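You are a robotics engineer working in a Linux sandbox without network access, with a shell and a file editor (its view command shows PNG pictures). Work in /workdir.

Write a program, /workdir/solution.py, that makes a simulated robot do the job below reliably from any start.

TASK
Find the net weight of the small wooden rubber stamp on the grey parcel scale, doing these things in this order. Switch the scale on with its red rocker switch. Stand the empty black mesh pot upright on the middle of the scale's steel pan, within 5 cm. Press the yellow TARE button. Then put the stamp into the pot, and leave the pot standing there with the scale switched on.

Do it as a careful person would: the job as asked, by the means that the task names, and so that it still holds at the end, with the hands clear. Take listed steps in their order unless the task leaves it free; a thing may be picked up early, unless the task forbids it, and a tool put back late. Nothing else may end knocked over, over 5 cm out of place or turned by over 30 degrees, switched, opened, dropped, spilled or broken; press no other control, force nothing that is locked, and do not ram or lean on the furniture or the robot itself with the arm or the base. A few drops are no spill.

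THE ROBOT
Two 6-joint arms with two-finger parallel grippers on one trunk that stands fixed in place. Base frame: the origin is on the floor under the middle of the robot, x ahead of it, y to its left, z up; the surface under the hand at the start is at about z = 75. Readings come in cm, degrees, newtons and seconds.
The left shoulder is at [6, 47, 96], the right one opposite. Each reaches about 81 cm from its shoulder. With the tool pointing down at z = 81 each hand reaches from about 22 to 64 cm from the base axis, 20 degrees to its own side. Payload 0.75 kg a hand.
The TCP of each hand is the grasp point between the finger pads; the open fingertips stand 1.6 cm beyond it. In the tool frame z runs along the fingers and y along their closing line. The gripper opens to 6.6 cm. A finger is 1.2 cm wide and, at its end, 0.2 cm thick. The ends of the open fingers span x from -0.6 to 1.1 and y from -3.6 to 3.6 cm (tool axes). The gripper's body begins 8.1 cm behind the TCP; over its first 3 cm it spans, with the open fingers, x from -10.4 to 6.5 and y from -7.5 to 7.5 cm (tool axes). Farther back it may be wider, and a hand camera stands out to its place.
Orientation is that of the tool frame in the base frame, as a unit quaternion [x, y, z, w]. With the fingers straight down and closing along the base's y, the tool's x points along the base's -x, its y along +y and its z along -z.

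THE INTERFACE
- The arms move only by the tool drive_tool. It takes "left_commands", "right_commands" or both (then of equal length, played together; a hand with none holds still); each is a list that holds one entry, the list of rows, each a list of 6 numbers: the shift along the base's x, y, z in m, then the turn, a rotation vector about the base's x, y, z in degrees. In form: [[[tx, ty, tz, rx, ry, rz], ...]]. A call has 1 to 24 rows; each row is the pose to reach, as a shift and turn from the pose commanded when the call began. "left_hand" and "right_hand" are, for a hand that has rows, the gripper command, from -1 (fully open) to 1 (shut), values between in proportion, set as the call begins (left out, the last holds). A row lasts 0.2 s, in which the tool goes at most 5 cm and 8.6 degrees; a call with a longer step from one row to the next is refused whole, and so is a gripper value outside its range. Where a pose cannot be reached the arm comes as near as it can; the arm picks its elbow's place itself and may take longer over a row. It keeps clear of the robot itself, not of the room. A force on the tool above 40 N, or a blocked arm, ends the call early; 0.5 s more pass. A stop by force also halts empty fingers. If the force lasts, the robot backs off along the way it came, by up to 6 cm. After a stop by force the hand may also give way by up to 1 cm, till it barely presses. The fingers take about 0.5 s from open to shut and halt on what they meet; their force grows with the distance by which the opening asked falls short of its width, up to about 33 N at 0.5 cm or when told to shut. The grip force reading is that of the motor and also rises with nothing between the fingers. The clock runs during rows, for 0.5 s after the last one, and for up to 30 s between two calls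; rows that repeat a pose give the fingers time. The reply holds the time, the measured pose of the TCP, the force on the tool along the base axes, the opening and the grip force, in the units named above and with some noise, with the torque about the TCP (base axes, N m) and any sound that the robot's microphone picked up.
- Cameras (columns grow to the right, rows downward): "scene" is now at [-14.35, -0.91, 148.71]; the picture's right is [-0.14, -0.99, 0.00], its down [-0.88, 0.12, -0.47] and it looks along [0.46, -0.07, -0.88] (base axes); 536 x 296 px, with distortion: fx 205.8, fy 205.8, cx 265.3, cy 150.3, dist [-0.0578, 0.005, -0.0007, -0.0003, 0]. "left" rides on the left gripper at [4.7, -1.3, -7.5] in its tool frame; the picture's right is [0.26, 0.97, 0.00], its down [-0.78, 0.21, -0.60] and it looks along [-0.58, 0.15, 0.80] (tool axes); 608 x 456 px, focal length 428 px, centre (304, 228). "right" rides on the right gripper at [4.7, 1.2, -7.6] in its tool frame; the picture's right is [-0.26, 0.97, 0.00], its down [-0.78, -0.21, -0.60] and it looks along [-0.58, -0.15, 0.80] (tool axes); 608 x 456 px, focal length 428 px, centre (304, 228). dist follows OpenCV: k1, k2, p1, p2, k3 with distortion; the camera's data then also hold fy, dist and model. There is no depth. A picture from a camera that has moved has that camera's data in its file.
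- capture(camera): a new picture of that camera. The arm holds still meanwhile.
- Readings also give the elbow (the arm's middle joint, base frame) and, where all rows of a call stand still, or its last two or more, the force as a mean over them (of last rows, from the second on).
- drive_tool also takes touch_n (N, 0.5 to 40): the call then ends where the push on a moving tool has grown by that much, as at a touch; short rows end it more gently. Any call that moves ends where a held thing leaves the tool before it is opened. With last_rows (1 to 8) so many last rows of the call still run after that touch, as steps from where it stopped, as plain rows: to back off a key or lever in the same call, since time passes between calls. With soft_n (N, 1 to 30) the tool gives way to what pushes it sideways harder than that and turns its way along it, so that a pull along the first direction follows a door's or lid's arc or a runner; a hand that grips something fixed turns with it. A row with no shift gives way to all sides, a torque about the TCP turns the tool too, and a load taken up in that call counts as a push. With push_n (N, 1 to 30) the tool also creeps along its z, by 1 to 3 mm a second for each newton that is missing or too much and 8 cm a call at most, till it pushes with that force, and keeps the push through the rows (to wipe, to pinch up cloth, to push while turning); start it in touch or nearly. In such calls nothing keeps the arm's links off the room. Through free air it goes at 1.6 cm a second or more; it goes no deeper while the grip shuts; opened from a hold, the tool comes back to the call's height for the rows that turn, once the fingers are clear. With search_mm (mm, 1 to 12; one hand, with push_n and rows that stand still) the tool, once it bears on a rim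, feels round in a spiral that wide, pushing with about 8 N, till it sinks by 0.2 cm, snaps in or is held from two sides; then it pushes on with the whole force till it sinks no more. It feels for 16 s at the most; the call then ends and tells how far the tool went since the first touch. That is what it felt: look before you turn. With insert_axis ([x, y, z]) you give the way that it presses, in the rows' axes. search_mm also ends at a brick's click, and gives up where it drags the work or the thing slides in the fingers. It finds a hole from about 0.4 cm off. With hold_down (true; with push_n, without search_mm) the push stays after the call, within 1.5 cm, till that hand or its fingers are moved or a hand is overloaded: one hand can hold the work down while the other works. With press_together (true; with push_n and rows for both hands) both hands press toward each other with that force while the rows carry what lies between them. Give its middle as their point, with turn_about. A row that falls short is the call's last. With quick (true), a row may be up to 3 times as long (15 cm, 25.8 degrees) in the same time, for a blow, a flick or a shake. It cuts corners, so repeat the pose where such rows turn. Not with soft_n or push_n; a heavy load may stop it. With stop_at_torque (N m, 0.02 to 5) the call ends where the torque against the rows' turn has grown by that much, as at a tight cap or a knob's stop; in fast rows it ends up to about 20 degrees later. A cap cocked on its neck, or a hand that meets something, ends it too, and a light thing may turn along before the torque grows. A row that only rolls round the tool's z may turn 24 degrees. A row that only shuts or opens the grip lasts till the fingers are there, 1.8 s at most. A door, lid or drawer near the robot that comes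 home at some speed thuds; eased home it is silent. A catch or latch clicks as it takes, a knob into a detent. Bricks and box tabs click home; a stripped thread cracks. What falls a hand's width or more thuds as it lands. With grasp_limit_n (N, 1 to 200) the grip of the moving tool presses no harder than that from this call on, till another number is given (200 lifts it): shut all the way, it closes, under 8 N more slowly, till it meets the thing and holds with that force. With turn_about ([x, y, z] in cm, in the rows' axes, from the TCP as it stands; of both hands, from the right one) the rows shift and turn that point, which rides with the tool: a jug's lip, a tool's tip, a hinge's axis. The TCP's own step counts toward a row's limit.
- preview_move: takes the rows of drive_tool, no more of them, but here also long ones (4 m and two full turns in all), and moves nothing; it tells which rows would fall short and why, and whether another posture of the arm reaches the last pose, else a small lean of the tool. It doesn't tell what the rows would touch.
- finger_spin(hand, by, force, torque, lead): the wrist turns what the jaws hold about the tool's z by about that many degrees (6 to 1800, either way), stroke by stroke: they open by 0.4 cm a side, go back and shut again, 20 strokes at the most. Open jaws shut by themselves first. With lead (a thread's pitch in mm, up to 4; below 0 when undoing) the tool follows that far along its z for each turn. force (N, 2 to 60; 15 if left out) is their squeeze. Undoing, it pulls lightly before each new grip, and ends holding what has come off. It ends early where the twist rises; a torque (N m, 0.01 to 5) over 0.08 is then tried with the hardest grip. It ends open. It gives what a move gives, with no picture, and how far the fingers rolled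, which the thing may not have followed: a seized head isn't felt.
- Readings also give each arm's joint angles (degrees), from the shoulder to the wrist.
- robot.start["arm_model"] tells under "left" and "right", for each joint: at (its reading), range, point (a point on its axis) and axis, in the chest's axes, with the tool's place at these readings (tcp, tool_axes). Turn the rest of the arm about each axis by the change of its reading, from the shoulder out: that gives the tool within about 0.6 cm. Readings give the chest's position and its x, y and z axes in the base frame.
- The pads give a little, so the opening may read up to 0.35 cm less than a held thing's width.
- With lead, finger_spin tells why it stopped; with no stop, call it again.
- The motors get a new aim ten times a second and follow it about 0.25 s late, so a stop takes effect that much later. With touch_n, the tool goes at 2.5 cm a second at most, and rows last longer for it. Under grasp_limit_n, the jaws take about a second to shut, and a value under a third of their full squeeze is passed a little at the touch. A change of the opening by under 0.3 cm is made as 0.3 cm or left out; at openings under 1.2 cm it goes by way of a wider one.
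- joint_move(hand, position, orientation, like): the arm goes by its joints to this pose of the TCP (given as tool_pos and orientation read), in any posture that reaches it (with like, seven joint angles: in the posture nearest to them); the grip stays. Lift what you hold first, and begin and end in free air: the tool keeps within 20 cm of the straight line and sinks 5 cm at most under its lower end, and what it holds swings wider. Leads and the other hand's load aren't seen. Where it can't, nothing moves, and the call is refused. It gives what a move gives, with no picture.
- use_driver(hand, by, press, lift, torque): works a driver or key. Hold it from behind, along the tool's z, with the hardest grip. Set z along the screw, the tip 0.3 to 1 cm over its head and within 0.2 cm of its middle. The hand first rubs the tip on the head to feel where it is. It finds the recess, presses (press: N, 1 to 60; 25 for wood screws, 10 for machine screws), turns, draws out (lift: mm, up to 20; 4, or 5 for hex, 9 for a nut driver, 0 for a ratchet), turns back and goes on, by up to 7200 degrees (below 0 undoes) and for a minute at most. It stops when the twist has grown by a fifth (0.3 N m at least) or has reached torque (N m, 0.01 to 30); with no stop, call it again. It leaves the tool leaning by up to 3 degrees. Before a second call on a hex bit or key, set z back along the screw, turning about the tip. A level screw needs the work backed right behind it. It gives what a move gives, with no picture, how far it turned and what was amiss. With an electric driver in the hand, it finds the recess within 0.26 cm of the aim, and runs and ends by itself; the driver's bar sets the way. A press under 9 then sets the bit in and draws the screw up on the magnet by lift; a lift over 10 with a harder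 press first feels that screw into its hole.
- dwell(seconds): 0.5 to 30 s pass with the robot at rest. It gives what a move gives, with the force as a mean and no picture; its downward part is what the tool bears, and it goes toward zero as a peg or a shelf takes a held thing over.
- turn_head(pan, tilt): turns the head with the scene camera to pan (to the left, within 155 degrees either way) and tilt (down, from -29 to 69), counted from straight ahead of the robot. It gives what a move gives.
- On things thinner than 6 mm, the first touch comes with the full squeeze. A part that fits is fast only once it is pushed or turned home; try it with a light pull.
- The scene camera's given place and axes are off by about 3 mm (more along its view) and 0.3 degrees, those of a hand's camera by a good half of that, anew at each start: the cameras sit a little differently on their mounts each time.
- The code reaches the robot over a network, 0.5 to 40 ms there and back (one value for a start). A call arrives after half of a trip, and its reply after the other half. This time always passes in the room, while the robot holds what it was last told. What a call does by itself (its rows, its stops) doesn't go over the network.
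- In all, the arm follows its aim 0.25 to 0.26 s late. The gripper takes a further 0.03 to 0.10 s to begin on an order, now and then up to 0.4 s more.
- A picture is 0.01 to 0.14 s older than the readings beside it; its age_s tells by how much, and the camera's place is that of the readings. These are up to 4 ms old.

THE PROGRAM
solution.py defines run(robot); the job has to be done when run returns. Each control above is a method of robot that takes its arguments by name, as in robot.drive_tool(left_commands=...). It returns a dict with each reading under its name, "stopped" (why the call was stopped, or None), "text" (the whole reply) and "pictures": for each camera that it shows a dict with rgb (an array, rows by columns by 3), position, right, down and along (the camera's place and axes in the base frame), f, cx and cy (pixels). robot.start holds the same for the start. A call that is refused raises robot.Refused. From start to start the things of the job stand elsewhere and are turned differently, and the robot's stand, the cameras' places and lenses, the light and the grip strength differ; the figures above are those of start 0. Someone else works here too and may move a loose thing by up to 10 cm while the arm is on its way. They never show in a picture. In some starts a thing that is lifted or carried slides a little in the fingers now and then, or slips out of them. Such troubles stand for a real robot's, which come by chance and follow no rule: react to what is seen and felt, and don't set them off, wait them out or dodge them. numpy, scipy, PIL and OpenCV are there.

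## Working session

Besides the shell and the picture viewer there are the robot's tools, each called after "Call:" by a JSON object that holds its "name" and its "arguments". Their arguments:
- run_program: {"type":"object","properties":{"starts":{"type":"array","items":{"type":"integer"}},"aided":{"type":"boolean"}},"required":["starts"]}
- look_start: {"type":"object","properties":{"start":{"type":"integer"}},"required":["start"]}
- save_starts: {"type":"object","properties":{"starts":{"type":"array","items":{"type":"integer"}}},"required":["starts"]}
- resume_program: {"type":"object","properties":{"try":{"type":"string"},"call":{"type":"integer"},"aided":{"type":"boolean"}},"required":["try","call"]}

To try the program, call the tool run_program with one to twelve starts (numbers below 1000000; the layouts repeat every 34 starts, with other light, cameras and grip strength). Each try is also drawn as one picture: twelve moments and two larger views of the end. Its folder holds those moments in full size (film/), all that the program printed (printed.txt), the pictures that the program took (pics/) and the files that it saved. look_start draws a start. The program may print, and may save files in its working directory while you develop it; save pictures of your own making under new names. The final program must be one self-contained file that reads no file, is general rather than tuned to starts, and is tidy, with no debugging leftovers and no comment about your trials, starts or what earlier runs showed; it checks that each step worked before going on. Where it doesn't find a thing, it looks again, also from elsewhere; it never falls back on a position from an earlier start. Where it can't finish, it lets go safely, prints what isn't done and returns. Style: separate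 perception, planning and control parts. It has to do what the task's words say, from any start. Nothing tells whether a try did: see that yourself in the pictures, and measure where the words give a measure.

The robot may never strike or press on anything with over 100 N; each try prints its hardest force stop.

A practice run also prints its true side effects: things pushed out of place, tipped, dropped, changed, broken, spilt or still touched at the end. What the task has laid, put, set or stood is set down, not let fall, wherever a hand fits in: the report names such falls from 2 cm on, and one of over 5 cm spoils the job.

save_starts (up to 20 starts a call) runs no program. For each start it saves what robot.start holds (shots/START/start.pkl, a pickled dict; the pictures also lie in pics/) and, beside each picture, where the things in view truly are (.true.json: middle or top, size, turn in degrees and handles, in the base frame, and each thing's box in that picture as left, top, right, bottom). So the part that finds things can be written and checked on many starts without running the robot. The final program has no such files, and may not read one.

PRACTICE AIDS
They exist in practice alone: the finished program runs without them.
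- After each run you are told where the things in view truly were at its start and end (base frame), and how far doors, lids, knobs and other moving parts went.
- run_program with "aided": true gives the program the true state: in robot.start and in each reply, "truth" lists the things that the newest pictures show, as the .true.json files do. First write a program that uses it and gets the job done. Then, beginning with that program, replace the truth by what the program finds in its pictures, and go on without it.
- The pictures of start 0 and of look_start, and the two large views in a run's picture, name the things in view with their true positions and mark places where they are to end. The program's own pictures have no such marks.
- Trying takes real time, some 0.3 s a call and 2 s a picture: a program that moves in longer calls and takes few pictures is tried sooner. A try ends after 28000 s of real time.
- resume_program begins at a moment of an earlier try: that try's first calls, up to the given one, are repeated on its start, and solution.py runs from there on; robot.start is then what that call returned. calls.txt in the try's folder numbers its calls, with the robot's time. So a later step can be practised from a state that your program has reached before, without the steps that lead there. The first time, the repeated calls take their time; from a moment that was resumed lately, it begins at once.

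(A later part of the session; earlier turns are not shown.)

```bash
cd /workdir && cat src/c_vision.py; cat dev/c36.py; cat dev/sm.sh
```

```text
# ---------------------------------------------------------------------------------------------
# Perception
# ---------------------------------------------------------------------------------------------

class View:
    """A picture, its camera's pose, and the pixels that show the robot or what it holds."""

    def __init__(self, picture, camera=None, pivot=None):
        self.rgb = np.asarray(picture["rgb"], np.float32)
        self.camera = camera or camera_pose(picture)
        self.pivot = self.camera.p if pivot is None else pivot  # the camera's errors turn about it
        self.focal = np.array([picture["f"], picture.get("fy", picture["f"])])
        self.centre = np.array([picture["cx"], picture["cy"]]) - 0.5
        self.distortion = picture.get("dist")
        self.blocked = np.ones(self.rgb.shape[:2], np.uint8)
        self.blocked[3:-3, 3:-3] = 0
        self._images = {}

    def project(self, points):
        q = self.camera.inverse(points)
        xy = q[..., :2] / np.maximum(q[..., 2:], 0.3)
        if self.distortion is not None:
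            k1, k2, p1, p2, k3 = self.distortion
            r2 = np.minimum((xy ** 2).sum(-1, keepdims=True), 3.0)
            skew = 2 * (xy @ (p2, p1))[..., None]
            xy = xy * (1 + r2 * (k1 + r2 * (k2 + r2 * k3)) + skew) + r2 * (p2, p1)
        return xy * self.focal + self.centre

    def pixel_size(self, point):
        return max(self.camera.inverse(point)[2], 1.0) / self.focal[0]

    def block(self, corners, margin):
        """Leave out the pixels of a convex body and so many pixels around it."""
        hull = cv2.convexHull(np.round(self.project(corners)).astype(np.int32))
        cv2.fillConvexPoly(self.blocked, hull, 1)
        cv2.polylines(self.blocked, [hull], True, 1, 2 * margin + 1)

    def pixels(self, uv):
        """The rows and columns of points, held within the picture."""
        height, width = self.blocked.shape
        return (np.clip(uv[..., 1] + 0.5, 0, height - 1).astype(int),
                np.clip(uv[..., 0] + 0.5, 0, width - 1).astype(int))

    def shows(self, uv):
        return self.blocked[self.pixels(uv)] == 0

    def image(self, channel, blur):
        if (channel, blur) not in self._images:
            mixed = np.dstack([self.rgb, np.ptp(self.rgb, axis=2)]) @ np.float32(CHANNELS[channel])
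            self._images[channel, blur] = cv2.GaussianBlur(mixed, (0, 0), blur)
        return self._images[channel, blur]

    def mean_at(self, channel, points):
        return sample(self.image(channel, 0.6), self.project(points)[None]).mean()

    def slopes(self, channel, blur):
        """Where a channel falls: vectors of length near 1 at clear edges, and near 0 elsewhere."""
        rows, columns = np.gradient(self.image(channel, blur))
        fall = -np.dstack([columns, rows]) * (2.5 * blur)
        fall /= np.linalg.norm(fall, axis=2, keepdims=True) + 15.0
        return fall * (self.blocked == 0)[..., None]


def camera_pose(picture):
    axes = np.array([picture["right"], picture["down"], picture["along"]], float).T
    return Pose(np.array(picture["position"], float), Rotation.from_matrix(axes).as_matrix())


def sample(image, uv):
    return cv2.remap(image, uv.astype(np.float32), None, cv2.INTER_LINEAR, borderMode=cv2.BORDER_REPLICATE)


def outline(view, shape, pose, spacing):
    """Per part, points on its silhouette (in the thing's frame) and their outward picture normals."""
    hulls = []
    for part in shape:
        uv = view.project(pose(part.corners)).astype(np.float32)
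        order = cv2.convexHull(uv, returnPoints=False)[:, 0]
        hulls.append((part, part.corners[order], uv[order], pose(part.corners)[:, 2].mean()))
    for part, corners, uv, height in hulls:
        if part.channel is None or len(corners) < 3:
            continue
        ends = np.concatenate([[0.0], np.cumsum(np.linalg.norm(np.roll(uv, -1, 0) - uv, axis=1))])
        count = int(np.clip(ends[-1] / spacing, 20, 300))
        along = (np.arange(count) + 0.5) * ends[-1] / count
        side = np.clip(np.searchsorted(ends, along) - 1, 0, len(corners) - 1)
        share = (along - ends[side]) / (ends[side + 1] - ends[side] + 1e-9)
        step = (np.roll(corners, -1, 0) - corners)[side]
        points = corners[side] + share[:, None] * step
        at = view.project(pose(points))
        tangents = unit(view.project(pose(points + 0.05 * unit(step))) - at)
        normals = tangents[:, ::-1] * (1.0, -1.0)
        seen = np.ones(count, bool)
        for other, _, hull, other_height in hulls:
            if other.solid and other_height > height + 0.2:
                seen &= [cv2.pointPolygonTest(hull, (float(u), float(v)), True) < -1 for u, v in at]
        yield part, points[seen], normals[seen]


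def nearest_edges(view, channel, uv, normals, span):
    """How far along each normal the channel falls most sharply, and by how much it falls there."""
    blur = 0.8 if span <= 5 else 1.5
    offsets = np.arange(-span - 2, span + 2.1, 0.5)
    lines = uv[:, None] + offsets[:, None] * normals[:, None]
    tangents = (normals[:, ::-1] * (1.0, -1.0))[:, None]
    profile = sum(sample(view.image(channel, blur), lines + k * tangents) for k in (-1.5, 0.0, 1.5)) / 3
    fall = (profile[:, :-4] - profile[:, 4:]) * 1.5 * blur * view.shows(lines)[:, 2:-2]
    offsets = offsets[2:-2]
    peaks = (fall[:, 1:-1] >= fall[:, :-2]) & (fall[:, 1:-1] > fall[:, 2:])
    best = 1 + np.argmax(fall[:, 1:-1] * peaks * np.exp(-0.7 * (offsets[1:-1] / span) ** 2), axis=1)
    before, top, after = (fall[np.arange(len(uv)), best + k] for k in (-1, 0, 1))
    between = np.clip(0.5 * (before - after) / np.minimum(before - 2 * top + after, -1e-6), -0.5, 0.5)
    return offsets[best] + 0.5 * between, top * peaks[np.arange(len(uv)), best - 1]


@dataclass(frozen=True)
class Doubt:
    """How far a guessed pose may be off: across, up, in its yaw, and by a turn about the view's pivot."""
    across: float
    up: float
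    yaw: float
    aim: float = 0.0


HAND_DOUBT = Doubt(1.5, 1.5, 8.0, 3.5)


@dataclass(frozen=True)
class Fit:
    pose: Pose
    support: dict  # per part, the share of its visible outline that lies on an edge
    visible: dict  # per part, the share of its outline that is in view
    score: float  # the mean support of the parts, each counted as far as it is in view


def fit_shape(view, shape, guess, doubt, spans=(12, 8, 4, 2.5, 2.5), spacing=5.0, enough=0.4):
    """Move a shape from a guessed pose till its outline lies on the picture's edges.

    A part counts in full toward the score where the share `enough` of its outline is in view."""
    sigma = np.array([doubt.across, doubt.across, doubt.up, doubt.yaw] + 3 * [doubt.aim])

    def pose_at(x):
        x = x * sigma
        return guess.turned(x[3] * UP).shifted(x[:3]).turned(x[4:], view.pivot)

    def edges(pose, span):
        for part, points, normals in outline(view, shape, pose, spacing):
            uv = view.project(pose(points))
            shown = view.shows(uv)
            offsets, falls = np.zeros((2, 0))
            if shown.any():
                offsets, falls = nearest_edges(view, part.channel, uv[shown], normals[shown], span)
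            yield part, points[shown], normals[shown], uv[shown], offsets, falls, shown.sum() / max(len(uv), 1)

    x = np.zeros(7)
    for span in spans:
        found = [(points, normals, (uv * normals).sum(1) + offsets, part.weight * np.clip(falls / 20 - 0.2, 0, 1))
                 for part, points, normals, uv, offsets, falls, _ in edges(pose_at(x), span)]
        points, normals, targets, weights = (np.concatenate(column) for column in zip(*found))

        def misses(x):
            return (view.project(pose_at(x)(points)) * normals).sum(1) - targets

        slopes = np.array([(misses(x + 0.01 * e) - misses(x)) / 0.01 for e in np.eye(7)])
        for tolerance in (span, span / 2, span / 4, span / 4):
            miss = misses(x)
            w = 0.3 * weights / (1 + (miss / max(tolerance, 0.8)) ** 2) ** 2 / max(1.0, span / 3) ** 2
            x = x - np.linalg.solve((slopes * w) @ slopes.T + np.eye(7), (slopes * w) @ miss + x)

    support, visible, counts = {}, {}, {}
    for part, _, _, _, offsets, falls, share in edges(pose_at(x), 3):
        support[part.name] = np.sum((abs(offsets) < 1.5) & (falls > 8)) / max(len(falls), 1)
        visible[part.name] = share
        counts[part.name] = part.weight * min(1.0, share / enough)
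    score = sum(support[name] * counts[name] for name in counts) / max(sum(counts.values()), 1.2)
    return Fit(pose_at(x), support, visible, score)


def likely_poses(view, shape, guesses, radius, blur, count):
    """Slide each guess over a level square; return the poses whose outlines best follow the picture's slopes."""
    step = 1.3 * blur * view.pixel_size(guesses[0](focus(shape)))
    ticks = np.arange(-radius, radius + 1e-6, step)
    shifts = box(ticks, ticks, (0.0,))
    slopes = {part.channel: view.slopes(part.channel, blur) for part in shape if part.channel}
    scores = np.zeros((len(guesses), len(shifts)))
    for score, guess in zip(scores, guesses):
        for part, points, normals in outline(view, shape, guess, 10.0 * blur):
            if len(points):
                uv = view.project(guess(points) + shifts[:, None])
                score += part.weight * (slopes[part.channel][view.pixels(uv)] * normals).sum(2).mean(1)
    best, which = scores.max(0), scores.argmax(0)
    poses = []
    for _ in range(count):
        k = best.argmax()
        poses.append(guesses[which[k]].shifted(shifts[k]))
        best[np.linalg.norm(shifts - shifts[k], axis=1) < 4 * step] = -np.inf
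    return poses


def best_of(fits):
    return max(fits, key=lambda fit: fit.score)


def best_fit(view, shape, guesses, doubt, **options):
    return best_of(fit_shape(view, shape, guess, doubt, **options) for guess in guesses)


def find_anywhere(view, shape, guesses, radius):
    """A thing in a hand camera's picture, within a radius of one of some guesses."""
    higher = [guess.shifted(UP * height) for guess in guesses for height in (0, -1.2, 1.2)]
    return best_fit(view, shape, guesses[:1] + likely_poses(view, shape, higher, radius, 2.5, 3), HAND_DOUBT)


def find_close(view, shape, guess, radius):
    """A thing in a hand camera's picture, within a radius of a guess that the hand's sag may have turned."""
    fit = fit_shape(view, shape, guess, HAND_DOUBT)
    if fit.score > 0.93:
        return fit
    leans = [np.zeros(3)] + [turn(UP * a) @ (4.0, 0, 0) for a in range(0, 360, 72)]
    guesses = [guess.turned(lean + UP * yaw, guess(focus(shape))) for lean in leans for yaw in (0, -5, 5)]
    return find_anywhere(view, shape, guesses, radius)


def find_mount(picture, mount, opening):
    """A hand camera's pose in the tool frame, trued by where the fingers show in its picture."""
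    view = View(picture, mount)
    view.blocked[int(0.72 * len(view.blocked)):] = 1
    fingers = [Part(str(side), finger(side, opening), "dark", solid=False) for side in (-1, 1)]
    fit = fit_shape(view, fingers, Pose(np.zeros(3), np.eye(3)), Doubt(0.2, 0.2, 0.2), (20, 14, 8, 4, 2.5), 4.0)
    return fit.pose.inverse @ mount if fit.score > 0.7 else mount


def contrast(view, part, pose):
    """How much a flat part of the panel stands out from the panel at its two ends."""
    middle = part.corners.mean(0)
    inside = middle + 0.4 * (part.corners - middle)
    beside = middle + box((-1, 1), (0,), (0,)) * (np.ptp(part.corners[:, 0]) / 2 + 1.0)
    return view.mean_at(part.channel, pose(inside)) - view.mean_at(part.channel, pose(beside))


def find_scale(view, middle, radius):
    """The scale in a picture of the scene camera, or None."""
    guesses = [Pose(middle, turn(UP * yaw)) for yaw in range(0, 180, 4)]
    for start in likely_poses(view, [PAN], guesses, radius, 1.5, 3):
        fit = fit_shape(view, [PAN], start, Doubt(2.0, 0.3, 4.0), (5, 3, 2), 3.0)
        ways = fit.pose, fit.pose.turned(180 * UP)
        marks = [np.sum(np.clip([contrast(view, part, pose) for part in PANEL], -20, 40)) for pose in ways]
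        if fit.support["pan"] > 0.7 and max(marks) > 55 and np.ptp(marks) > 25:
            return ways[int(np.argmax(marks))]
    return None


def find_far(view, shape, guesses, radius):
    """A small thing in a picture of the scene camera: the fits within a radius of some guesses, best first."""
    starts = likely_poses(view, shape, guesses, radius, 0.8, 3)
    fits = [fit_shape(view, shape, start, Doubt(0.7, 0.1, 15.0), (2, 2), 1.5) for start in starts]
    return sorted(fits, key=lambda fit: -fit.score)


def find_held(view, shape, tool, held):
    """A thing in the fingers, which may have shifted, swung about the fingertips or slid down; or None.

    The fingers hide much of it, so a new pose has to fit clearly better than the known one."""
    expected, closing, pivot = tool @ held, tool.R[:, 1], tool(FINGERTIP / 2)
    doubt = Doubt(0.3, 0.3, 3.0, 4.0)
    known = fit_shape(view, shape, expected, doubt, enough=0.07)
    for swings in (range(-14, 15, 7), range(-49, 50, 7)):
        guesses = [expected.turned(swing * closing + lean * np.cross(closing, UP), pivot).shifted(-drop * UP)
                   for swing, lean, drop in product(swings, (0, -5, 5), (0.0, 0.8))]
        new = best_fit(view, shape, likely_poses(view, shape, guesses, 1.0, 3.5, 6), doubt, enough=0.07)
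        fit = new if new.score > known.score + 0.06 else known
        if fit.score > 0.65 and min(fit.support.values()) > 0.35:
            return fit
    return None


def is_wrong_way_round(view, pot):
    """Whether a lying pot's pose has the mouth at the darker end, where the foot is."""
    foot, mouth = (view.mean_at("black", pot(lathe((1, z), (2, z), (3, z)))) for z in (POT_FLOOR, POT_HEIGHT))
    return mouth > foot


def polished(view, shape, fit):
    """A fit, or a better one from tipping it a little: an outline can catch on the pattern of the pot's mesh."""
    for _ in range(2):
        ends = [fit.pose(part.corners.mean(0)) for part in (shape[0], shape[-1])]
        guesses = [fit.pose.turned(turn(UP * a) @ (2.0, 0, 0), end) for a in range(0, 360, 90) for end in ends]
        fit = best_of([fit, best_fit(view, shape, guesses, HAND_DOUBT, spans=(4, 2.5, 2.5))])
    return fit


def find_at_rest(view, thing, point, radius):
    """A thing in a hand camera's picture, standing or lying within a radius of a point."""
    ways = (False,) if thing is SCALE else (False, True)
    fits = (find_anywhere(view, thing.shape, thing.postures(point, lying), radius) for lying in ways)
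    fit = best_of(polished(view, thing.shape, fit) for fit in fits)
    if thing is POT and is_lying(fit.pose) and is_wrong_way_round(view, fit.pose):
        return find_close(view, POT.shape, fit.pose.turned(180 * UP, fit.pose(POT.middle)), 1.5)
    return fit


def wood_in_pot(view, pot):
    """The share of the pot's floor, as far as it shows through the mouth, that is covered with wood; or None."""
    inside = view.blocked == 0
    for height in (POT_FLOOR, POT_HEIGHT):
        disc = np.zeros_like(view.blocked)
        ring = view.project(pot(lathe((POT_INSIDE, height))))
        cv2.fillConvexPoly(disc, cv2.convexHull(np.round(ring).astype(np.int32)), 1)
        inside &= disc > 0
    if inside.sum() * view.pixel_size(pot.p) ** 2 < 20:
        return None
    warmth = view.image("wood", 1.5) / (view.image("light", 1.5) + 15)
    return np.mean(warmth[inside] > np.percentile(warmth[inside], 25) + 0.15)


def display_image(view, scale):
    """The display seen square on, 20 pixels a cm; and the share of it that is in view."""
    (left, low, z), (right, high, _) = DISPLAY.min(0), DISPLAY.max(0)
    x, y = np.meshgrid(np.arange(left + 0.2, right - 0.2, 0.05), np.arange(high - 0.15, low + 0.15, -0.05))
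    uv = view.project(scale(np.dstack([x, y, np.full_like(x, z)])))
    return sample(view.image("light", 0.5), uv), view.shows(uv).mean()


def glyph_image(glyph):
    image = np.zeros((4 * 59, 4 * 32), np.uint8)
    stroke = np.array([point.split(",") for point in GLYPHS[glyph].split()], np.int32)
    cv2.polylines(image, [4 * stroke], False, 255, 29)
    return cv2.GaussianBlur(np.float32(image[::4, ::4]), (0, 0), 1.3)


def read_digits(image):
    """The number on the display, as text; "" if the display is blank, None if it can't be made out."""
    image = cv2.GaussianBlur(image, (0, 0), 1.0)
    depth = cv2.morphologyEx(image, cv2.MORPH_BLACKHAT, cv2.getStructuringElement(cv2.MORPH_ELLIPSE, (15, 15)))
    ink = depth / (cv2.blur(cv2.dilate(depth, np.ones((5, 21), np.uint8)), (9, 3)) + 6.0)
    ink = cv2.copyMakeBorder(ink, 3, 3, 3, 3, cv2.BORDER_CONSTANT, value=0)

    def match(glyph, left):
        left = max(0, int(round(left)))
        return cv2.matchTemplate(ink[:, left:left + 38], glyph_image(glyph), cv2.TM_CCOEFF_NORMED).max()

    def layouts():
        """The centred text's possible signs and numbers of digits, with its first digit's place."""
        for sign, count in product(("", "-"), (1, 2, 3)):
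            left = (image.shape[1] - (count + 1.6 - 0.6 * len(sign)) * DIGIT_WIDTH) / 2
            if not sign or match(sign, left - DIGIT_WIDTH) > 0.6:
                yield match("g", left + (count + 0.5) * DIGIT_WIDTH), sign, count, left

    unit_match, text, count, left = max(layouts())
    if unit_match < 0.55:
        return "" if np.percentile(depth[5:-5, 40:-40], 90) < 6 and image.mean() < 235 else None
    for place in range(count):
        matches = sorted((match(digit, left + place * DIGIT_WIDTH), digit) for digit in "0123456789")
        if matches[-1][0] < max(0.6, matches[-2][0] + 0.02):
            return None
        text += matches[-1][1]
    return text


def read_display(view, scale):
    image, shown = display_image(view, scale)
    return read_digits(image) if shown > 0.93 else None


from lib import *
import glob,re,sys
from multiprocessing import Pool
def ev(f): return sum(f.support[k]*f.visible[k] for k in f.support)
def one(a):
    f,tt=a
    d=loadfit(f); view=d['view']; tool,held=d['args']; shape=STAMP.shape if d['shape']=='knob' else POT.shape
    expected, closing, pivot = tool @ held, tool.R[:, 1], tool(FINGERTIP / 2)
    doubt = Doubt(0.3, 0.3, 3.0, 4.0)
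    known = fit_shape(view, shape, expected, doubt, enough=0.07)
    guesses = [expected.turned(swing * closing + lean * np.cross(closing, UP), pivot).shifted(-drop * UP)
                   for swing, lean, drop in product(range(-14, 15, 7), (0, -5, 5), (0.0, 0.8))]
    new = best_fit(view, shape, likely_poses(view, shape, guesses, 1.0, 3.5, 6), doubt, enough=0.07)
    return f[14:-4],known.score,new.score,ev(known),ev(new),known.pose.lean,new.pose.lean,tt,np.linalg.norm(known.pose.p-new.pose.p),angle_between(known.pose.R[:,2],new.pose.R[:,2])
jobs=[]
for R in sorted(glob.glob('/workdir/runs/02[2-9]_start*')+glob.glob('/workdir/runs/03*_start*')):
    if not os.path.exists(R+'/trace.txt'): continue
    for l in open(R+'/trace.txt'):
        m=re.match(r'(fit\d+_\w+) find_held (.* tilt (\S+))?',l)
        if m and os.path.exists(R+'/'+m[1]+'.pkl'): jobs.append((R+'/'+m[1]+'.pkl',m[3]))
with Pool(2) as p: res=p.map(one,jobs)
pickle.dump(res,open('/tmp/c36.pkl','wb'))
print(len(res))
for r in sorted(res,key=lambda r:(r[0][-4:],r[2]-r[1])):
    if r[2]>r[1]+.04 and (r[0].endswith('knob') or r[2]<r[1]+.2 or r[4]<r[3]+.05): print('%s score %.2f>%.2f ev %.2f>%.2f lean %.1f>%.1f true %s shift %.2f diff %.1f'%r)
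#!/bin/sh
# summary of a run prefix
for d in /workdir/runs/$1_start*; do echo "== $(basename $d) $(grep -c '^ #' $d/trace.txt) drives; $(tail -1 $d/trace.txt)"; grep -n 'SETBACK\|stopped in\|LOWERING\|Traceback\|Error\|out of reach\|LCD\|PUSH\|thud' $d/trace.txt | sed 's/stopped in row.*/STOP/; s/stops so far.*N//' | cut -c1-150 | tr '\n' '|' ; echo; done
```

```bash
cd /workdir && cat src/d_plan.py; cat dev/hook.py
```

```text
# ---------------------------------------------------------------------------------------------
# Planning
# ---------------------------------------------------------------------------------------------

BENCH_HEIGHT = 75.0
# Shares of the arm's length from shoulder to wrist. The straighter the arm, the more force its friction reads as.
EASY_STRETCH, FULL_STRETCH = 0.91, 0.951
TRAVEL_HEIGHT = 22.0  # of the empty tool over the bench
CARRY_HEIGHT = 2.5  # of a carried thing's foot over the pan
MOST_SHIFT = 2.3  # of the pot's spot from the middle of the pan, for the sake of reach
CAMERA, CAMERA_PITCH = np.array([4.7, 0.0, -7.5]), 36.0  # a hand camera in the tool frame
KNOB_GRIP = np.array([0.3, 0.0, 0.9])  # the knob's widest place in the tool frame
GRIPPER_BODY = np.vstack([box(np.linspace(-10.4, 6.5, 6), np.linspace(-7.5, 7.5, 5), (-8.1, -11.1)),
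                          box((-4, 0, 4), (-4, 0, 4), (-5.5, -15.0, -20.0))])
NO_ROOM = 1000.0  # the cost of a pose in which the gripper would touch something


class Kinematics:
    """An arm of waist, shoulder, elbow and a three-axis wrist, measured from the robot's own model."""

    def __init__(self, model, chest):
        points = chest(model["point"])
        self.shoulder = points[1]
        self.upper_arm = np.linalg.norm(points[3] - points[1])
        self.forearm = np.linalg.norm(points[5] - points[3])
        self.hand = np.linalg.norm(chest(model["tcp"]) - points[5])

    def forearm_frame(self, waist, shoulder, elbow):
        """The wrist's place, with z along the forearm and y along the elbow's axis."""
        upper, lower = (turn(UP * waist) @ turn((0, pitch, 0)) for pitch in (shoulder, shoulder + elbow))
        return Pose(self.shoulder + self.upper_arm * upper[:, 2] + self.forearm * lower[:, 2], lower)

    def pose(self, joints):
        wrist = Rotation.from_euler("ZYZ", joints[3:], degrees=True).as_matrix()
        return self.forearm_frame(*joints[:3]) @ Pose(self.hand * wrist[:, 2], wrist)

    def stretch(self, pose):
        """The share of the arm's length that a tool pose asks for."""
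        return np.linalg.norm(pose((0, 0, -self.hand)) - self.shoulder) / (self.upper_arm + self.forearm)

    def joints(self, pose):
        """The joint angles for a tool pose, elbow up. A roll of 0 has the camera toward the shoulder."""
        span = pose((0, 0, -self.hand)) - self.shoulder
        a, b, c = self.upper_arm, self.forearm, np.linalg.norm(span)
        elbow = np.degrees(np.arccos(np.clip((c * c - a * a - b * b) / (2 * a * b), -1, 1)))
        lift = np.degrees(np.arccos(np.clip((a * a + c * c - b * b) / (2 * a * c), -1, 1)))
        arm = heading(span), angle_between(span, UP) - lift, elbow
        w = self.forearm_frame(*arm).R.T @ pose.R
        return np.array([*arm, heading(w[:, 2]), angle_between(w[:, 2], UP), heading((-w[2, 0], w[2, 1]))])

    def bearing(self, point):
        return heading(point - self.shoulder)

    def strain(self, pose):
        """0 for a pose well within the joints' ranges, and growing as it nears and passes their ends."""
        _, shoulder, elbow, twist, pitch, roll = self.joints(pose)
        stretch = self.stretch(pose)
        excess = (8 * (stretch - EASY_STRETCH), 30 * (stretch - FULL_STRETCH), shoulder - 78, elbow - 150,
                  abs(twist) - 100, 14 - pitch, (30 - pitch) / 100, pitch - 118, abs(roll) - 164)
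        return float(np.maximum(excess, 0).sum())

    def leaned_into_reach(self, pose, pivot):
        """The pose, leaned about a pivot by as little as brings the wrist within reach."""
        for _ in range(6):
            angle = np.clip(100 * (self.stretch(pose) - FULL_STRETCH), 0.0, 5.0)
            pose = pose.turned(turn(UP * self.bearing(pose.p)) @ (0, -angle, 0), pivot)
        return pose

    def raised(self, pose, height, stretch=FULL_STRETCH):
        """The pose at that height or above, drawn in toward the shoulder till it needs that stretch at most."""
        pose = pose.shifted(UP * max(height - pose.p[2], 0.0))
        inward = unit(flat(self.shoulder - pose.p))
        for _ in range(80):
            if self.stretch(pose) <= stretch:
                break
            pose = pose.shifted(0.25 * inward)
        return pose

    def path(self, start, goal, step):
        """Poses from start to goal on an arc round the waist, the tool rolling the way its joint allows."""
        def coordinates(pose):
            bearing = self.bearing(pose.p)
            local = Pose(self.shoulder, turn(UP * bearing)).inverse @ pose
            lean = turn_onto(-UP, local.R[:, 2])
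            level = (turn(lean) @ tool_axes(0, 0, 0)).T @ local.R
            roll = self.joints(pose)[5]
            return np.array([bearing, *local.p, *lean, roll + wrapped(heading(level[:, 0]) - roll)])

        def pose_at(c):
            return Pose(self.shoulder, turn(UP * c[0])) @ Pose(c[1:4], turn(c[4:7]) @ tool_axes(0, 0, c[7]))

        a, b = coordinates(start), coordinates(goal)
        turning = abs(b[0] - a[0]) + np.linalg.norm((b - a)[4:])
        count = int(max(1, np.ceil(np.linalg.norm(goal.p - start.p) / step), np.ceil(turning / min(7.5, 5 * step))))
        return [start] + [pose_at(a + (b - a) * (k + 1) / count) for k in range(count)]


def tool_axes(bearing, tilt, roll):
    """Fingers down, leaning toward a bearing. The camera is under the fingers at roll 0, over them at 180."""
    return turn(UP * bearing) @ turn((0, 180 - tilt, 0)) @ turn(UP * roll)


def gap_to_box(points, pose, corners):
    local = pose.inverse(points)
    outside = np.maximum(corners.min(0) - local, local - corners.max(0))
    return (np.linalg.norm(np.maximum(outside, 0), axis=1) + np.minimum(outside.max(1), 0)).min()


class World(dict):
    """The poses of the things, as far as they are known."""

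    def _gap(self, points, ignore):
        gaps = [gap_to_box(points, pose, thing.bounds) for thing, pose in self.items() if thing is not ignore]
        return min(gaps, default=np.inf)

    def crowding(self, tool, ignore=None):
        """By how much the gripper's body lacks a safe distance from the bench and the things."""
        points = tool(GRIPPER_BODY)
        return max(0.0, 2.5 - min(points[:, 2].min() - BENCH_HEIGHT - 2.0, self._gap(points, ignore)))

    def has_room(self, tool, opening, ignore):
        """Whether the gripper and its fingers just stay clear of the bench and the things."""
        body = tool(np.vstack([GRIPPER_BODY, finger_root(-1, opening), finger_root(1, opening)]))
        clearance = min(body[:, 2].min() - BENCH_HEIGHT, self._gap(body, ignore))
        return clearance > 1.0 and self._gap(tool(finger_edges(opening)), ignore) > 0.6

    def is_over_pan(self, point):
        return SCALE in self and (abs(self[SCALE].inverse(point)) <= PAN.corners.max(0) + 99 * UP).all()

    def ground(self, point):
        """The point of the pan or the bench that lies under a point."""
        return flat(point) + UP * (self[SCALE].p[2] if self.is_over_pan(point) else BENCH_HEIGHT)

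    def bears(self, thing, pose):
        """Whether a thing in a pose rests on the pan or the bench."""
        point = thing.underside(pose)
        in_scale = gap_to_box([point + 1.2 * UP], self[SCALE], SCALE.bounds) < 0
        return np.linalg.norm(self.ground(point) - point) < 1.0 and not in_scale

    @property
    def pot_offset(self):
        """How far the pot stands from the middle of the pan."""
        return np.linalg.norm(self[POT].p - self[SCALE].p) + 99 * (self[POT].lean > 10) if POT in self else np.inf


@dataclass
class Load:
    """A thing in a hand."""
    thing: Thing
    held: Pose  # in the tool frame
    home: np.ndarray  # a free place to set it down on
    lying: bool  # whether it is to be set down on its side


def cheapest(options):
    return min(options, key=lambda option: option[0])[1:]


def view_cost(axes):
    """A price for how far the hand camera's line of sight past the fingertips is from the vertical."""
    return (angle_between(axes @ (-0.45, 0.0, 0.89), -UP) / 25) ** 2


def fingertip(axes):
    """The point of the shut fingertips to press with, in the tool frame: toward the edge that is lower."""
    return FINGERTIP + (0.25 * np.clip(-axes[2, 0] / 0.15, -1, 1), 0.0, 0.0)


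def pressing_pose(point, axes):
    return Pose(point - axes @ fingertip(axes), axes)


def plan_press(arms, world, point):
    """The arm and the tool's axes for looking at a point of the panel and pressing it."""
    def options():
        for side, arm in arms.items():
            for tilt, roll in product(range(5, 50, 4), range(-160, 161, 20)):
                axes = tool_axes(arm.bearing(point), tilt, roll)
                contact = pressing_pose(point, axes)
                look = contact.shifted(UP * SCALE.looks[0])
                across = abs(axes[:, 0] @ world[SCALE].R[:, 0])
                cost = (tilt / 20) ** 2 + view_cost(axes) + 0.5 * across + 3 * (arm.strain(contact) + arm.strain(look))
                yield cost + 5 * (world.crowding(contact) + world.crowding(look)), side, axes
    return cheapest(options())


def plan_look(arms, world, point, near, distance, avoid=()):
    """An arm and a tool pose that show a point between the open fingers, from no line of sight in avoid."""
    clear_of_pot = POT in world and np.linalg.norm(flat(point - world[POT].p)) > POT_RADIUS

    def options():
        for side, arm in arms.items():
            for tilt, roll in product(range(-10, 50, 6), range(-160, 161, 20)):
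                axes = tool_axes(arm.bearing(point), tilt, roll)
                sight = axes @ unit(np.array([-0.45, 0.0, 0.89]))
                tool = Pose(point - (distance - 9.0) * sight, axes)
                cost = view_cost(axes) + 3 * arm.strain(tool) + 5 * world.crowding(tool)
                cost += np.linalg.norm(arm.joints(tool) - arm.joints(near[side])) / 160
                cost += np.linalg.norm(tool.p - near[side].p) / 25
                if clear_of_pot:
                    line = np.linspace(point, tool(CAMERA), 15)
                    fingers = tool(box((0,), (-5, 0, 5), (1.6, -3.0)))
                    gap = gap_to_box(np.vstack([line, fingers]), world[POT], POT.bounds)
                    cost += 3 * max(0.0, 3.0 - gap)
                yield cost + sum(4 * (angle_between(sight, line) < 14) for line in avoid), side, tool, sight
    return cheapest(options())


def plan_spot(arms, scale, pot_side, stamp_side):
    """Where to stand the pot: the middle of the pan, or a little nearer where the arms' reach is short."""
    def options():
        ticks = np.linspace(-MOST_SHIFT, MOST_SHIFT, 21)
        for shift in box(ticks, ticks, (0,)):
            if np.linalg.norm(shift) <= MOST_SHIFT:
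                spot = scale.p + shift
                far = [np.linalg.norm(flat(spot - arms[side].shoulder)) for side in (stamp_side, pot_side)]
                yield max(far[0] - 58, 0) ** 2 + 0.4 * max(far[1] - 62, 0) ** 2 + 1.2 * shift @ shift, spot
    return cheapest(options())[0]


def wall_grip(pot, axes, wall):
    """The tool's pose with the pot's wall between the fingers; wall is the sign of tool y toward that wall."""
    outward = wall * unit(flat(axes[:, 1]))
    depth = 1.5 - angle_between(axes[:, 2], -pot.R[:, 2]) / 40  # slanting fingers bear on less of the curved wall
    return Pose(pot((0, 0, POT_HEIGHT - depth)) + (POT_RADIUS - 0.1) * outward, axes)


def knob_grip(stamp, axes):
    return Pose(stamp((0, 0, KNOB_HEIGHT)) - axes @ KNOB_GRIP, axes)


def plan_transfer(arm, world, thing, grips, above):
    """A grip that suits both where a thing stands and the place above its goal.

    Each of the grips is a function of the thing's pose and the tool's axes; the result is one of the pose."""
    stands = world[thing]

    def cost_at(pose, grip, tilt, swing, heights):
        tool = grip(pose, tool_axes(arm.bearing(pose.p) + swing, tilt, 180))
        strain = sum(arm.strain(tool.shifted(UP * height)) for height in heights)
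        return 3 * strain + 5 * world.crowding(tool, thing) + abs(swing) / 200

    def options():
        for grip, tilt, sign in product(grips, range(12, 37 if thing is STAMP else 31, 3), (-1, 1)):
            swings = [sign * swing for swing in range(12, 130, 6)]
            pick, swing = min((cost_at(stands, grip, tilt, s, (0, thing.looks[0])), s) for s in swings)
            place = min(cost_at(Pose(above, np.eye(3)), grip, tilt, s, (0,)) for s in swings[:8])
            axes = tool_axes(arm.bearing(stands.p) + swing, tilt, 180)
            yield pick + place + (tilt / 22) ** 2, partial(grip, axes=axes)
    return cheapest(options())[0]


def lying_grip(pose, thing, tilt, wall=0, swing=0):
    """The tool's pose at a lying thing's knob or mouth, the fingers leaning toward its foot."""
    axes = tool_axes(heading(-pose.R[:, 2]) + swing, tilt, 0)
    return knob_grip(pose, axes) if thing is STAMP else wall_grip(pose, axes, wall)


def block_grip(stamp, end, tilt, swing):
    """The tool's pose at one end of a lying stamp's block."""
    axes = tool_axes(heading(-stamp.R[:, 2]) + swing, tilt, 0)
    return Pose(stamp((1.9 * end, 0, 0.95)) - axes @ KNOB_GRIP, axes)


def back_grip(pot, roll):
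    """The open fingertips astride a lying pot, which is too wide for them to lift."""
    return Pose(pot((0, 0, 4.4)) + 3.9 * UP, tool_axes(heading(-pot.R[:, 2]), 0, roll))


def hover(thing, pose, contact, height):
    """The tool's pose for a look from a height over its contact; drawn back and tipped to see all of a lying thing."""
    tool = contact.shifted(UP * height)
    if not is_lying(pose):
        return tool
    tool = tool.shifted(5.0 * unit(flat(tool.R[:, 0])))
    x, _, z = tool.inverse(pose(thing.middle)) - CAMERA
    return tool.turned(max(0.0, heading((z, x)) + CAMERA_PITCH) * tool.R[:, 1])


def grip_cost(arm, world, thing, pose, grip):
    """The cost of looking at a lying thing with open fingers and coming down on it with narrowed ones."""
    stops = [(hover(thing, pose, grip(pose), height), FULL_OPENING) for height in thing.looks]
    cost = 0.0
    for tool, opening in stops + [(grip(pose), NARROW_OPENING)]:
        cost += min(3 * arm.strain(tool), 100.0) + world.crowding(tool, thing) / 3
        cost += NO_ROOM * (not world.has_room(tool, opening, thing))
    return cost


def plan_righting(arm, world, thing, pose):
    """The cost and the best of the grips on a lying thing that slant enough for it to be stood up."""
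    def options():
        for tilt, wall in [(35, 0)] if thing is STAMP else [(60, -1), (60, 1)]:
            grip = partial(lying_grip, thing=thing, tilt=tilt, wall=wall)
            yield grip_cost(arm, world, thing, pose, grip), grip
    return min(options(), key=lambda option: option[0])


def awkwardness(arm, world, thing, pose):
    """The cost of standing a thing up that comes to lie about like this."""
    return sum(plan_righting(arm, world, thing, pose.turned(miss * UP, pose(thing.middle)))[0] for miss in (-12, 12))


def plan_relaying(arm, world):
    """The cost and the best of the grips from above with which to lay the stamp down another way."""
    def options():
        for tilt in range(-30, 31, 10):
            grips = [(abs(swing), partial(lying_grip, thing=STAMP, tilt=tilt, swing=swing))
                     for swing in range(-30, 31, 15)]
            grips += [(60, partial(block_grip, end=end, tilt=tilt, swing=swing))
                      for end, swing in product((-1, 1), (-90, 90))]
            for skew, grip in grips:
                yield grip_cost(arm, world, STAMP, world[STAMP], grip) + (abs(tilt) + skew) / 30, grip
    return min(options(), key=lambda option: option[0])


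def plan_dragging(arm, world):
    """A grip on the lying pot's back, a shift away from the scale, and a turn after which it can be stood up."""
    pot, scale = world[POT], world[SCALE]
    middle = pot(POT.middle)
    away = flat(middle - scale(np.clip(scale.inverse(middle), SCALE.bounds.min(0), SCALE.bounds.max(0))))
    shift = unit(away) * max(0.0, 10.0 - np.linalg.norm(away))

    def options():
        for angle in range(-150, 151, 10):
            after = pot.turned(angle * UP, middle).shifted(shift)
            cost = awkwardness(arm, world, POT, after) + abs(angle) / 150
            for grip in (partial(back_grip, roll=roll) for roll in (0, 180)):
                rolls = arm.joints(grip(pot))[5] - np.array([0, angle])
                yield cost + max(0.0, abs(rolls).max() - 150), grip, shift, angle
    return cheapest(options())


def plan_hold(arm, world, load, point, now):
    """The tool's pose that has its load over a point as it is to rest there, turned as suits the arm."""
    rest, last_roll = load.thing.rest(load.lying), arm.joints(now)[5]
    turning_price = 1 / 20 if np.linalg.norm(now(load.held.p) - point) < 5.0 else 1 / 400

    def options():
        for yaw in range(0, 360, 4):
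            pose = Pose(point, turn(UP * yaw)) @ rest
            tool = pose @ load.held.inverse
            roll = arm.joints(tool)[5]
            cost = 3 * arm.strain(tool) + 5 * world.crowding(tool, load.thing) + abs(abs(roll) - 155) / 50
            cost += turning_price * abs(roll - last_roll) + max(0.0, abs(roll - last_roll) - 170) / 4
            yield cost + (2 * awkwardness(arm, world, load.thing, pose) if load.lying else 0), tool
    return cheapest(options())[0]


def room_in_pot(pot, points):
    """The least distance from the pot's wall of those points that are under its rim."""
    local = pot.inverse(points)
    under = local[local[:, 2] < POT_HEIGHT + 0.1]
    return POT_INSIDE - np.linalg.norm(under[:, :2], axis=1).max(initial=0.0)


def plan_lowering(arm, pot, entry, held, opening):
    """The tool's lowest pose with the stamp in the pot and room for the fingers to open.

    Leaning the stamp puts the slanting fingers nearer to the middle of the pot's mouth."""
    edges = finger_edges(opening + 0.3)
    block = held(box((-3, 3), (-1.4, 1.4), (0.0, 2.0)))
    forward = unit(flat(entry.R[:, 0]))

    def options():
        for lean, shift, gap in product(range(-8, 15, 2), np.arange(-0.4, 0.61, 0.1), np.arange(0.0, 3.1, 0.1)):
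            tool = entry.turned(lean * np.cross(UP, forward))
            corners = tool(block)
            tool = tool.shifted(flat(pot.p - corners.mean(0)) + shift * forward
                                + UP * (pot.p[2] + POT_FLOOR + gap - corners[:, 2].min()))
            fall = tool(block).mean(0)[2] - 1.0 - pot.p[2] - POT_FLOOR
            lack = max(0, -room_in_pot(pot, tool(edges))) + max(0, 0.25 - room_in_pot(pot, tool(block)))
            yield fall + abs(lean) / 40 + 8 * lack + 200 * max(0, arm.stretch(tool) - FULL_STRETCH), tool, gap
    return cheapest(options())




# ---- dev hook ----
import pickle as _pk, traceback as _tb, os as _os, time as _time
np.set_printoptions(precision=2,suppress=True,linewidth=200)
_LOG=[]; _N=[0]; _ROB=[None]; _TR=open('trace.txt','w')
def _t(*a): print(*a,file=_TR,flush=True)
_print=print
def print(*a,**k):
    _print(*a,**k)
    if 'file' not in k: _print('PRINT',*a,file=_TR,flush=True)
class _Rob:
    def __init__(s,r): s._r=r; s.start=r.start; s.Refused=r.Refused; s.n=0; s.truth={}
    def __getattr__(s,name):
        f=getattr(s._r,name)
        def g(**k):
            o=f(**k); s.n+=1
            oo=dict(o)
            if 'pictures' in oo: oo['pictures']={c:{a:b for a,b in p.items() if a!='rgb'} for c,p in oo['pictures'].items()}
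            _LOG.append((name,k,oo))
            for q in o.get('truth') or []:
                if 'centre' in q or q['name']=='scale platter': s.truth[q['name']]=q
            if name=='drive_tool':
                h='left' if 'left_commands' in k else 'right'; rows=k[h+'_commands'][0]
                ex=[l for l in o['text'].split('\n') if not l.startswith(('left_','right_','chest','head pan','time','left joints','right joints'))]
                _t(' #%d t=%.1f %s n=%d d=%s'%(s.n,o['time'],h[0],len(rows),np.array(rows[-1][:3])*100),'g=%.2f'%k[h+'_hand'] if h+'_hand' in k else '','->',o[h+'_tool_pos'],'F',o[h+'_wrist_force'],'op',o[h+'_opening'],o[h+'_grasp_force'],'e%.0f'%(o[h+'_joint angles'][3]-11.3),o['stopped'] or '',*ex)
            return o
        return g
def _overlay(view,shape,fit,tag):
    _N[0]+=1; name='fit%03d_%s'%(_N[0],shape[-1].name)
    im=np.clip(view.rgb,0,255).astype(np.uint8).copy(); im[view.blocked>0]=im[view.blocked>0]//2+np.uint8([40,0,0])
    for part,P,Nn in outline(view,shape,fit.pose,6):
        for u in view.project(fit.pose(P)):
            if abs(u).max()<5000: cv2.circle(im,tuple(int(round(a)) for a in u),1 if im.shape[0]>400 else 0,(255,0,255),-1)
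    cv2.putText(im,'%s %s %.2f'%(name,tag,fit.score),(3,im.shape[0]-6),0,.5,(255,255,0),1)
    cv2.imwrite(name+'.jpg',im[...,::-1],[1,85])
    tr=_ROB[0].truth.get({'foot':'pen pot','knob':'rubber stamp','display':'scale platter'}.get(shape[-1].name))
    _t(name,tag,'#%d'%_ROB[0].n,'score %.2f'%fit.score,' '.join('%s %.2f/%.2f'%(k,fit.support[k],fit.visible[k]) for k in fit.support),'p',fit.pose.p,'lean %.1f'%fit.pose.lean,('true %s tilt %s'%(tr.get('centre',tr.get('top')),tr.get('tilt')) if tr else ''))
    return name
_depth=[0]
def _wrap(fn,pick=lambda r:r):
    def g(view,shape,*a,**k):
        _depth[0]+=1
        try: r=fn(view,shape,*a,**k)
        finally: _depth[0]-=1
        if _depth[0]==0 and shape[-1].name in('foot','knob','display') and pick(r) is not None:
            name=_overlay(view,shape,pick(r),fn.__name__)
            pl=lambda x: ('Pose',x.p,x.R) if isinstance(x,Pose) else ('Doubt',x.across,x.up,x.yaw,x.aim) if isinstance(x,Doubt) else [pl(y) for y in x] if isinstance(x,list) else x
            _pk.dump(dict(fn=fn.__name__,rgb=view.rgb.astype(np.uint8),blocked=np.packbits(view.blocked),cam=pl(view.camera),pivot=view.pivot,focal=view.focal,centre=view.centre,dist=view.distortion,shape=shape[-1].name,args=[pl(x) for x in a],result=pl(pick(r).pose),score=pick(r).score),open(name+'.pkl','wb'))
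        return r
    return g
fit_shape=_wrap(fit_shape); find_close=_wrap(find_close); find_far=_wrap(find_far,lambda r:r[0] if r else None)
for _n in ('find_held','find_anywhere'):
    if _n in globals(): globals()[_n]=_wrap(globals()[_n])
def _quiet(fn):
    def g(*a,**k):
        _depth[0]+=1
        try: return fn(*a,**k)
        finally: _depth[0]-=1
    return g
find_scale=_quiet(find_scale)
_rd=read_display
def read_display(view,scale):
    r=_rd(view,scale); im,sh=display_image(view,scale); np.save('lcd%03d.npy'%_N[0],im); _t('LCD',repr(r),'shown %.2f'%sh); return r
_st=Hand.straighten
def _straighten(self,*a,**k):
    r=_st(self,*a,**k); _t('   -> p',r.p,'correction',turn_vector(self.correction),'tilt %.0f'%(180-self.tool.lean),'q',np.round(self.arm.joints(self.reading))); return r
Hand.straighten=_straighten
_si=Setback.__init__
def _sinit(self,*a):
    _t('SETBACK',*a); _si(self,*a)
Setback.__init__=_sinit
_wp=wood_in_pot
def wood_in_pot(*a):
    r=_wp(*a); _t('WOOD',r); return r
_pl=plan_lowering
def plan_lowering(arm,pot,entry,held,op):
    low,gap=_pl(arm,pot,entry,held,op); _t('LOWERING gap %.1f lean %.0f tilt %.0f->%.0f z %.2f'%(gap,(low@held).lean,180-entry.lean,180-low.lean,low.p[2])); return low,gap
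_cl=Scout.check_load
def _check(self,hand):
    h=hand.load.held; _cl(self,hand); n=hand.load.held; _t('   HELD',n.p,'moved',n.p-h.p,'turned',turn_vector(n.R@h.R.T))
Scout.check_load=_check
_lo=Scout.locate
def _locate(self,*things):
    _depth[0]+=1
    try: _lo(self,*things)
    finally: _depth[0]-=1
    for th in things:
        tr=_ROB[0].truth.get({'pot':'pen pot','stamp':'rubber stamp','scale':'scale platter'}[th.name]) or {}
        _t('LOCATED',th.name,th.underside(self.world[th]),'lean %.0f yaw %.0f'%(self.world[th].lean,heading(self.world[th].R[:,0])),'true',tr.get('centre',tr.get('top')),tr.get('tilt'),tr.get('yaw'))
Scout.locate=_locate
_sf=Scout._scene_fits
def _fits(self,thing,view,last):
    for f in _sf(self,thing,view,last):
        if thing is not SCALE: _t('   scene',thing.name,'%.2f'%f.score,thing.underside(f.pose),'lying'*is_lying(f.pose).item()) if f.score>.55 else 0
        yield f
Scout._scene_fits=_fits
_run=run
def run(robot):
    _ROB[0]=_Rob(robot); _resume(_ROB[0]); t0=_time.process_time()
    try: _run(_ROB[0])
    except Exception:
        print(_tb.format_exc()[-900:])
    finally:
        _t('cpu %.0f'%(_time.process_time()-t0))
        _pk.dump(_LOG,open('calls.pkl','wb'))
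_pu=Hand.push
def _push(self,depth):
    r=_pu(self,depth); _t('PUSH',r); return r
Hand.push=_push

_AM={'left': {'at': [49.96, 5.97, 0.0, 81.76, 0.03, 92.92, 49.93], 'range': [[-175.0, 175.0], [-104.0, 70.0], [0.0, 0.0], [2.0, 178.0], [-175.0, 175.0], [-105.0, 126.0], [-175.0, 175.0]], 'point': [[6.0, 47.0, -4.81], [6.0, 47.0, 0.0], [6.0, 47.0, 0.0], [11.82, 40.07, 29.22], [24.67, 24.77, 30.01], [31.1, 17.12, 30.4], [31.02, 17.21, 19.93]], 'axis': [[0.0, 0.0, -1.0], [0.7656, 0.6433, 0.0], [0.0, 0.0, 0.0], [0.7656, 0.6433, 0.0], [-0.6428, 0.765, -0.0395], [0.7656, 0.6433, -0.0006], [0.0078, -0.0085, 0.9999]], 'slides': [False, False, False, False, False, False, False], 'tcp': [30.95, 17.29, 10.43], 'tool_axes': [[-1.0, -0.0002, 0.007], [-0.0001, 1.0, 0.0085], [-0.007, 0.0085, -0.9999]]}, 'right': {'at': [50.92, 11.62, 0.0, 80.1, -0.04, 89.1, 50.86], 'range': [[-175.0, 175.0], [-104.0, 70.0], [0.0, 0.0], [2.0, 178.0], [-175.0, 175.0], [-105.0, 126.0], [-175.0, 175.0]], 'point': [[6.0, -47.0, -4.8], [6.0, -47.0, 0.0], [6.0, -47.0, 0.0], [13.49, -37.78, 28.19], [26.09, -22.26, 27.59], [32.39, -14.5, 27.29], [32.3, -14.62, 16.81]], 'axis': [[0.0, 0.0, 1.0], [-0.7763, 0.6304, 0.0], [0.0, 0.0, 0.0], [-0.7763, 0.6304, 0.0], [0.6301, 0.776, -0.0299], [-0.7763, 0.6304, -0.0007], [-0.0085, -0.0115, -0.9999]], 'slides': [False, False, False, False, False, False, False], 'tcp': [32.23, -14.73, 7.31], 'tool_axes': [[-1.0, -0.0002, 0.0077], [-0.0003, 0.9999, -0.0115], [-0.0077, -0.0115, -0.9999]]}}
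def _resume(r):
    if 'left' in r.start.get('pictures',{}) and 'right' in r.start['pictures'] and 'arm_model' in r.start and r.start['time']<1: return
    r.drive_tool(left_commands=[[[0.]*6]*5],right_commands=[[[0.]*6]*5],left_hand=-1,right_hand=-1)
    pics={c:r.capture(camera=c)['pictures'][c] for c in('left','right')}
    o=r.capture(camera='scene'); pics['scene']=o['pictures']['scene']
    r.start={**r.start,**o,'pictures':pics}; r.start.setdefault('arm_model',_AM)

_pr=Handler.stand_up
def _su(self,hand,thing,point):
    c,g=plan_righting(hand.arm,self.world,thing,self.world[thing]); _t('STAND_UP',thing.name,hand.side,'cost %.1f'%c,{k:v for k,v in g.keywords.items() if k!='thing'}); return _pr(self,hand,thing,point)
Handler.stand_up=_su
```

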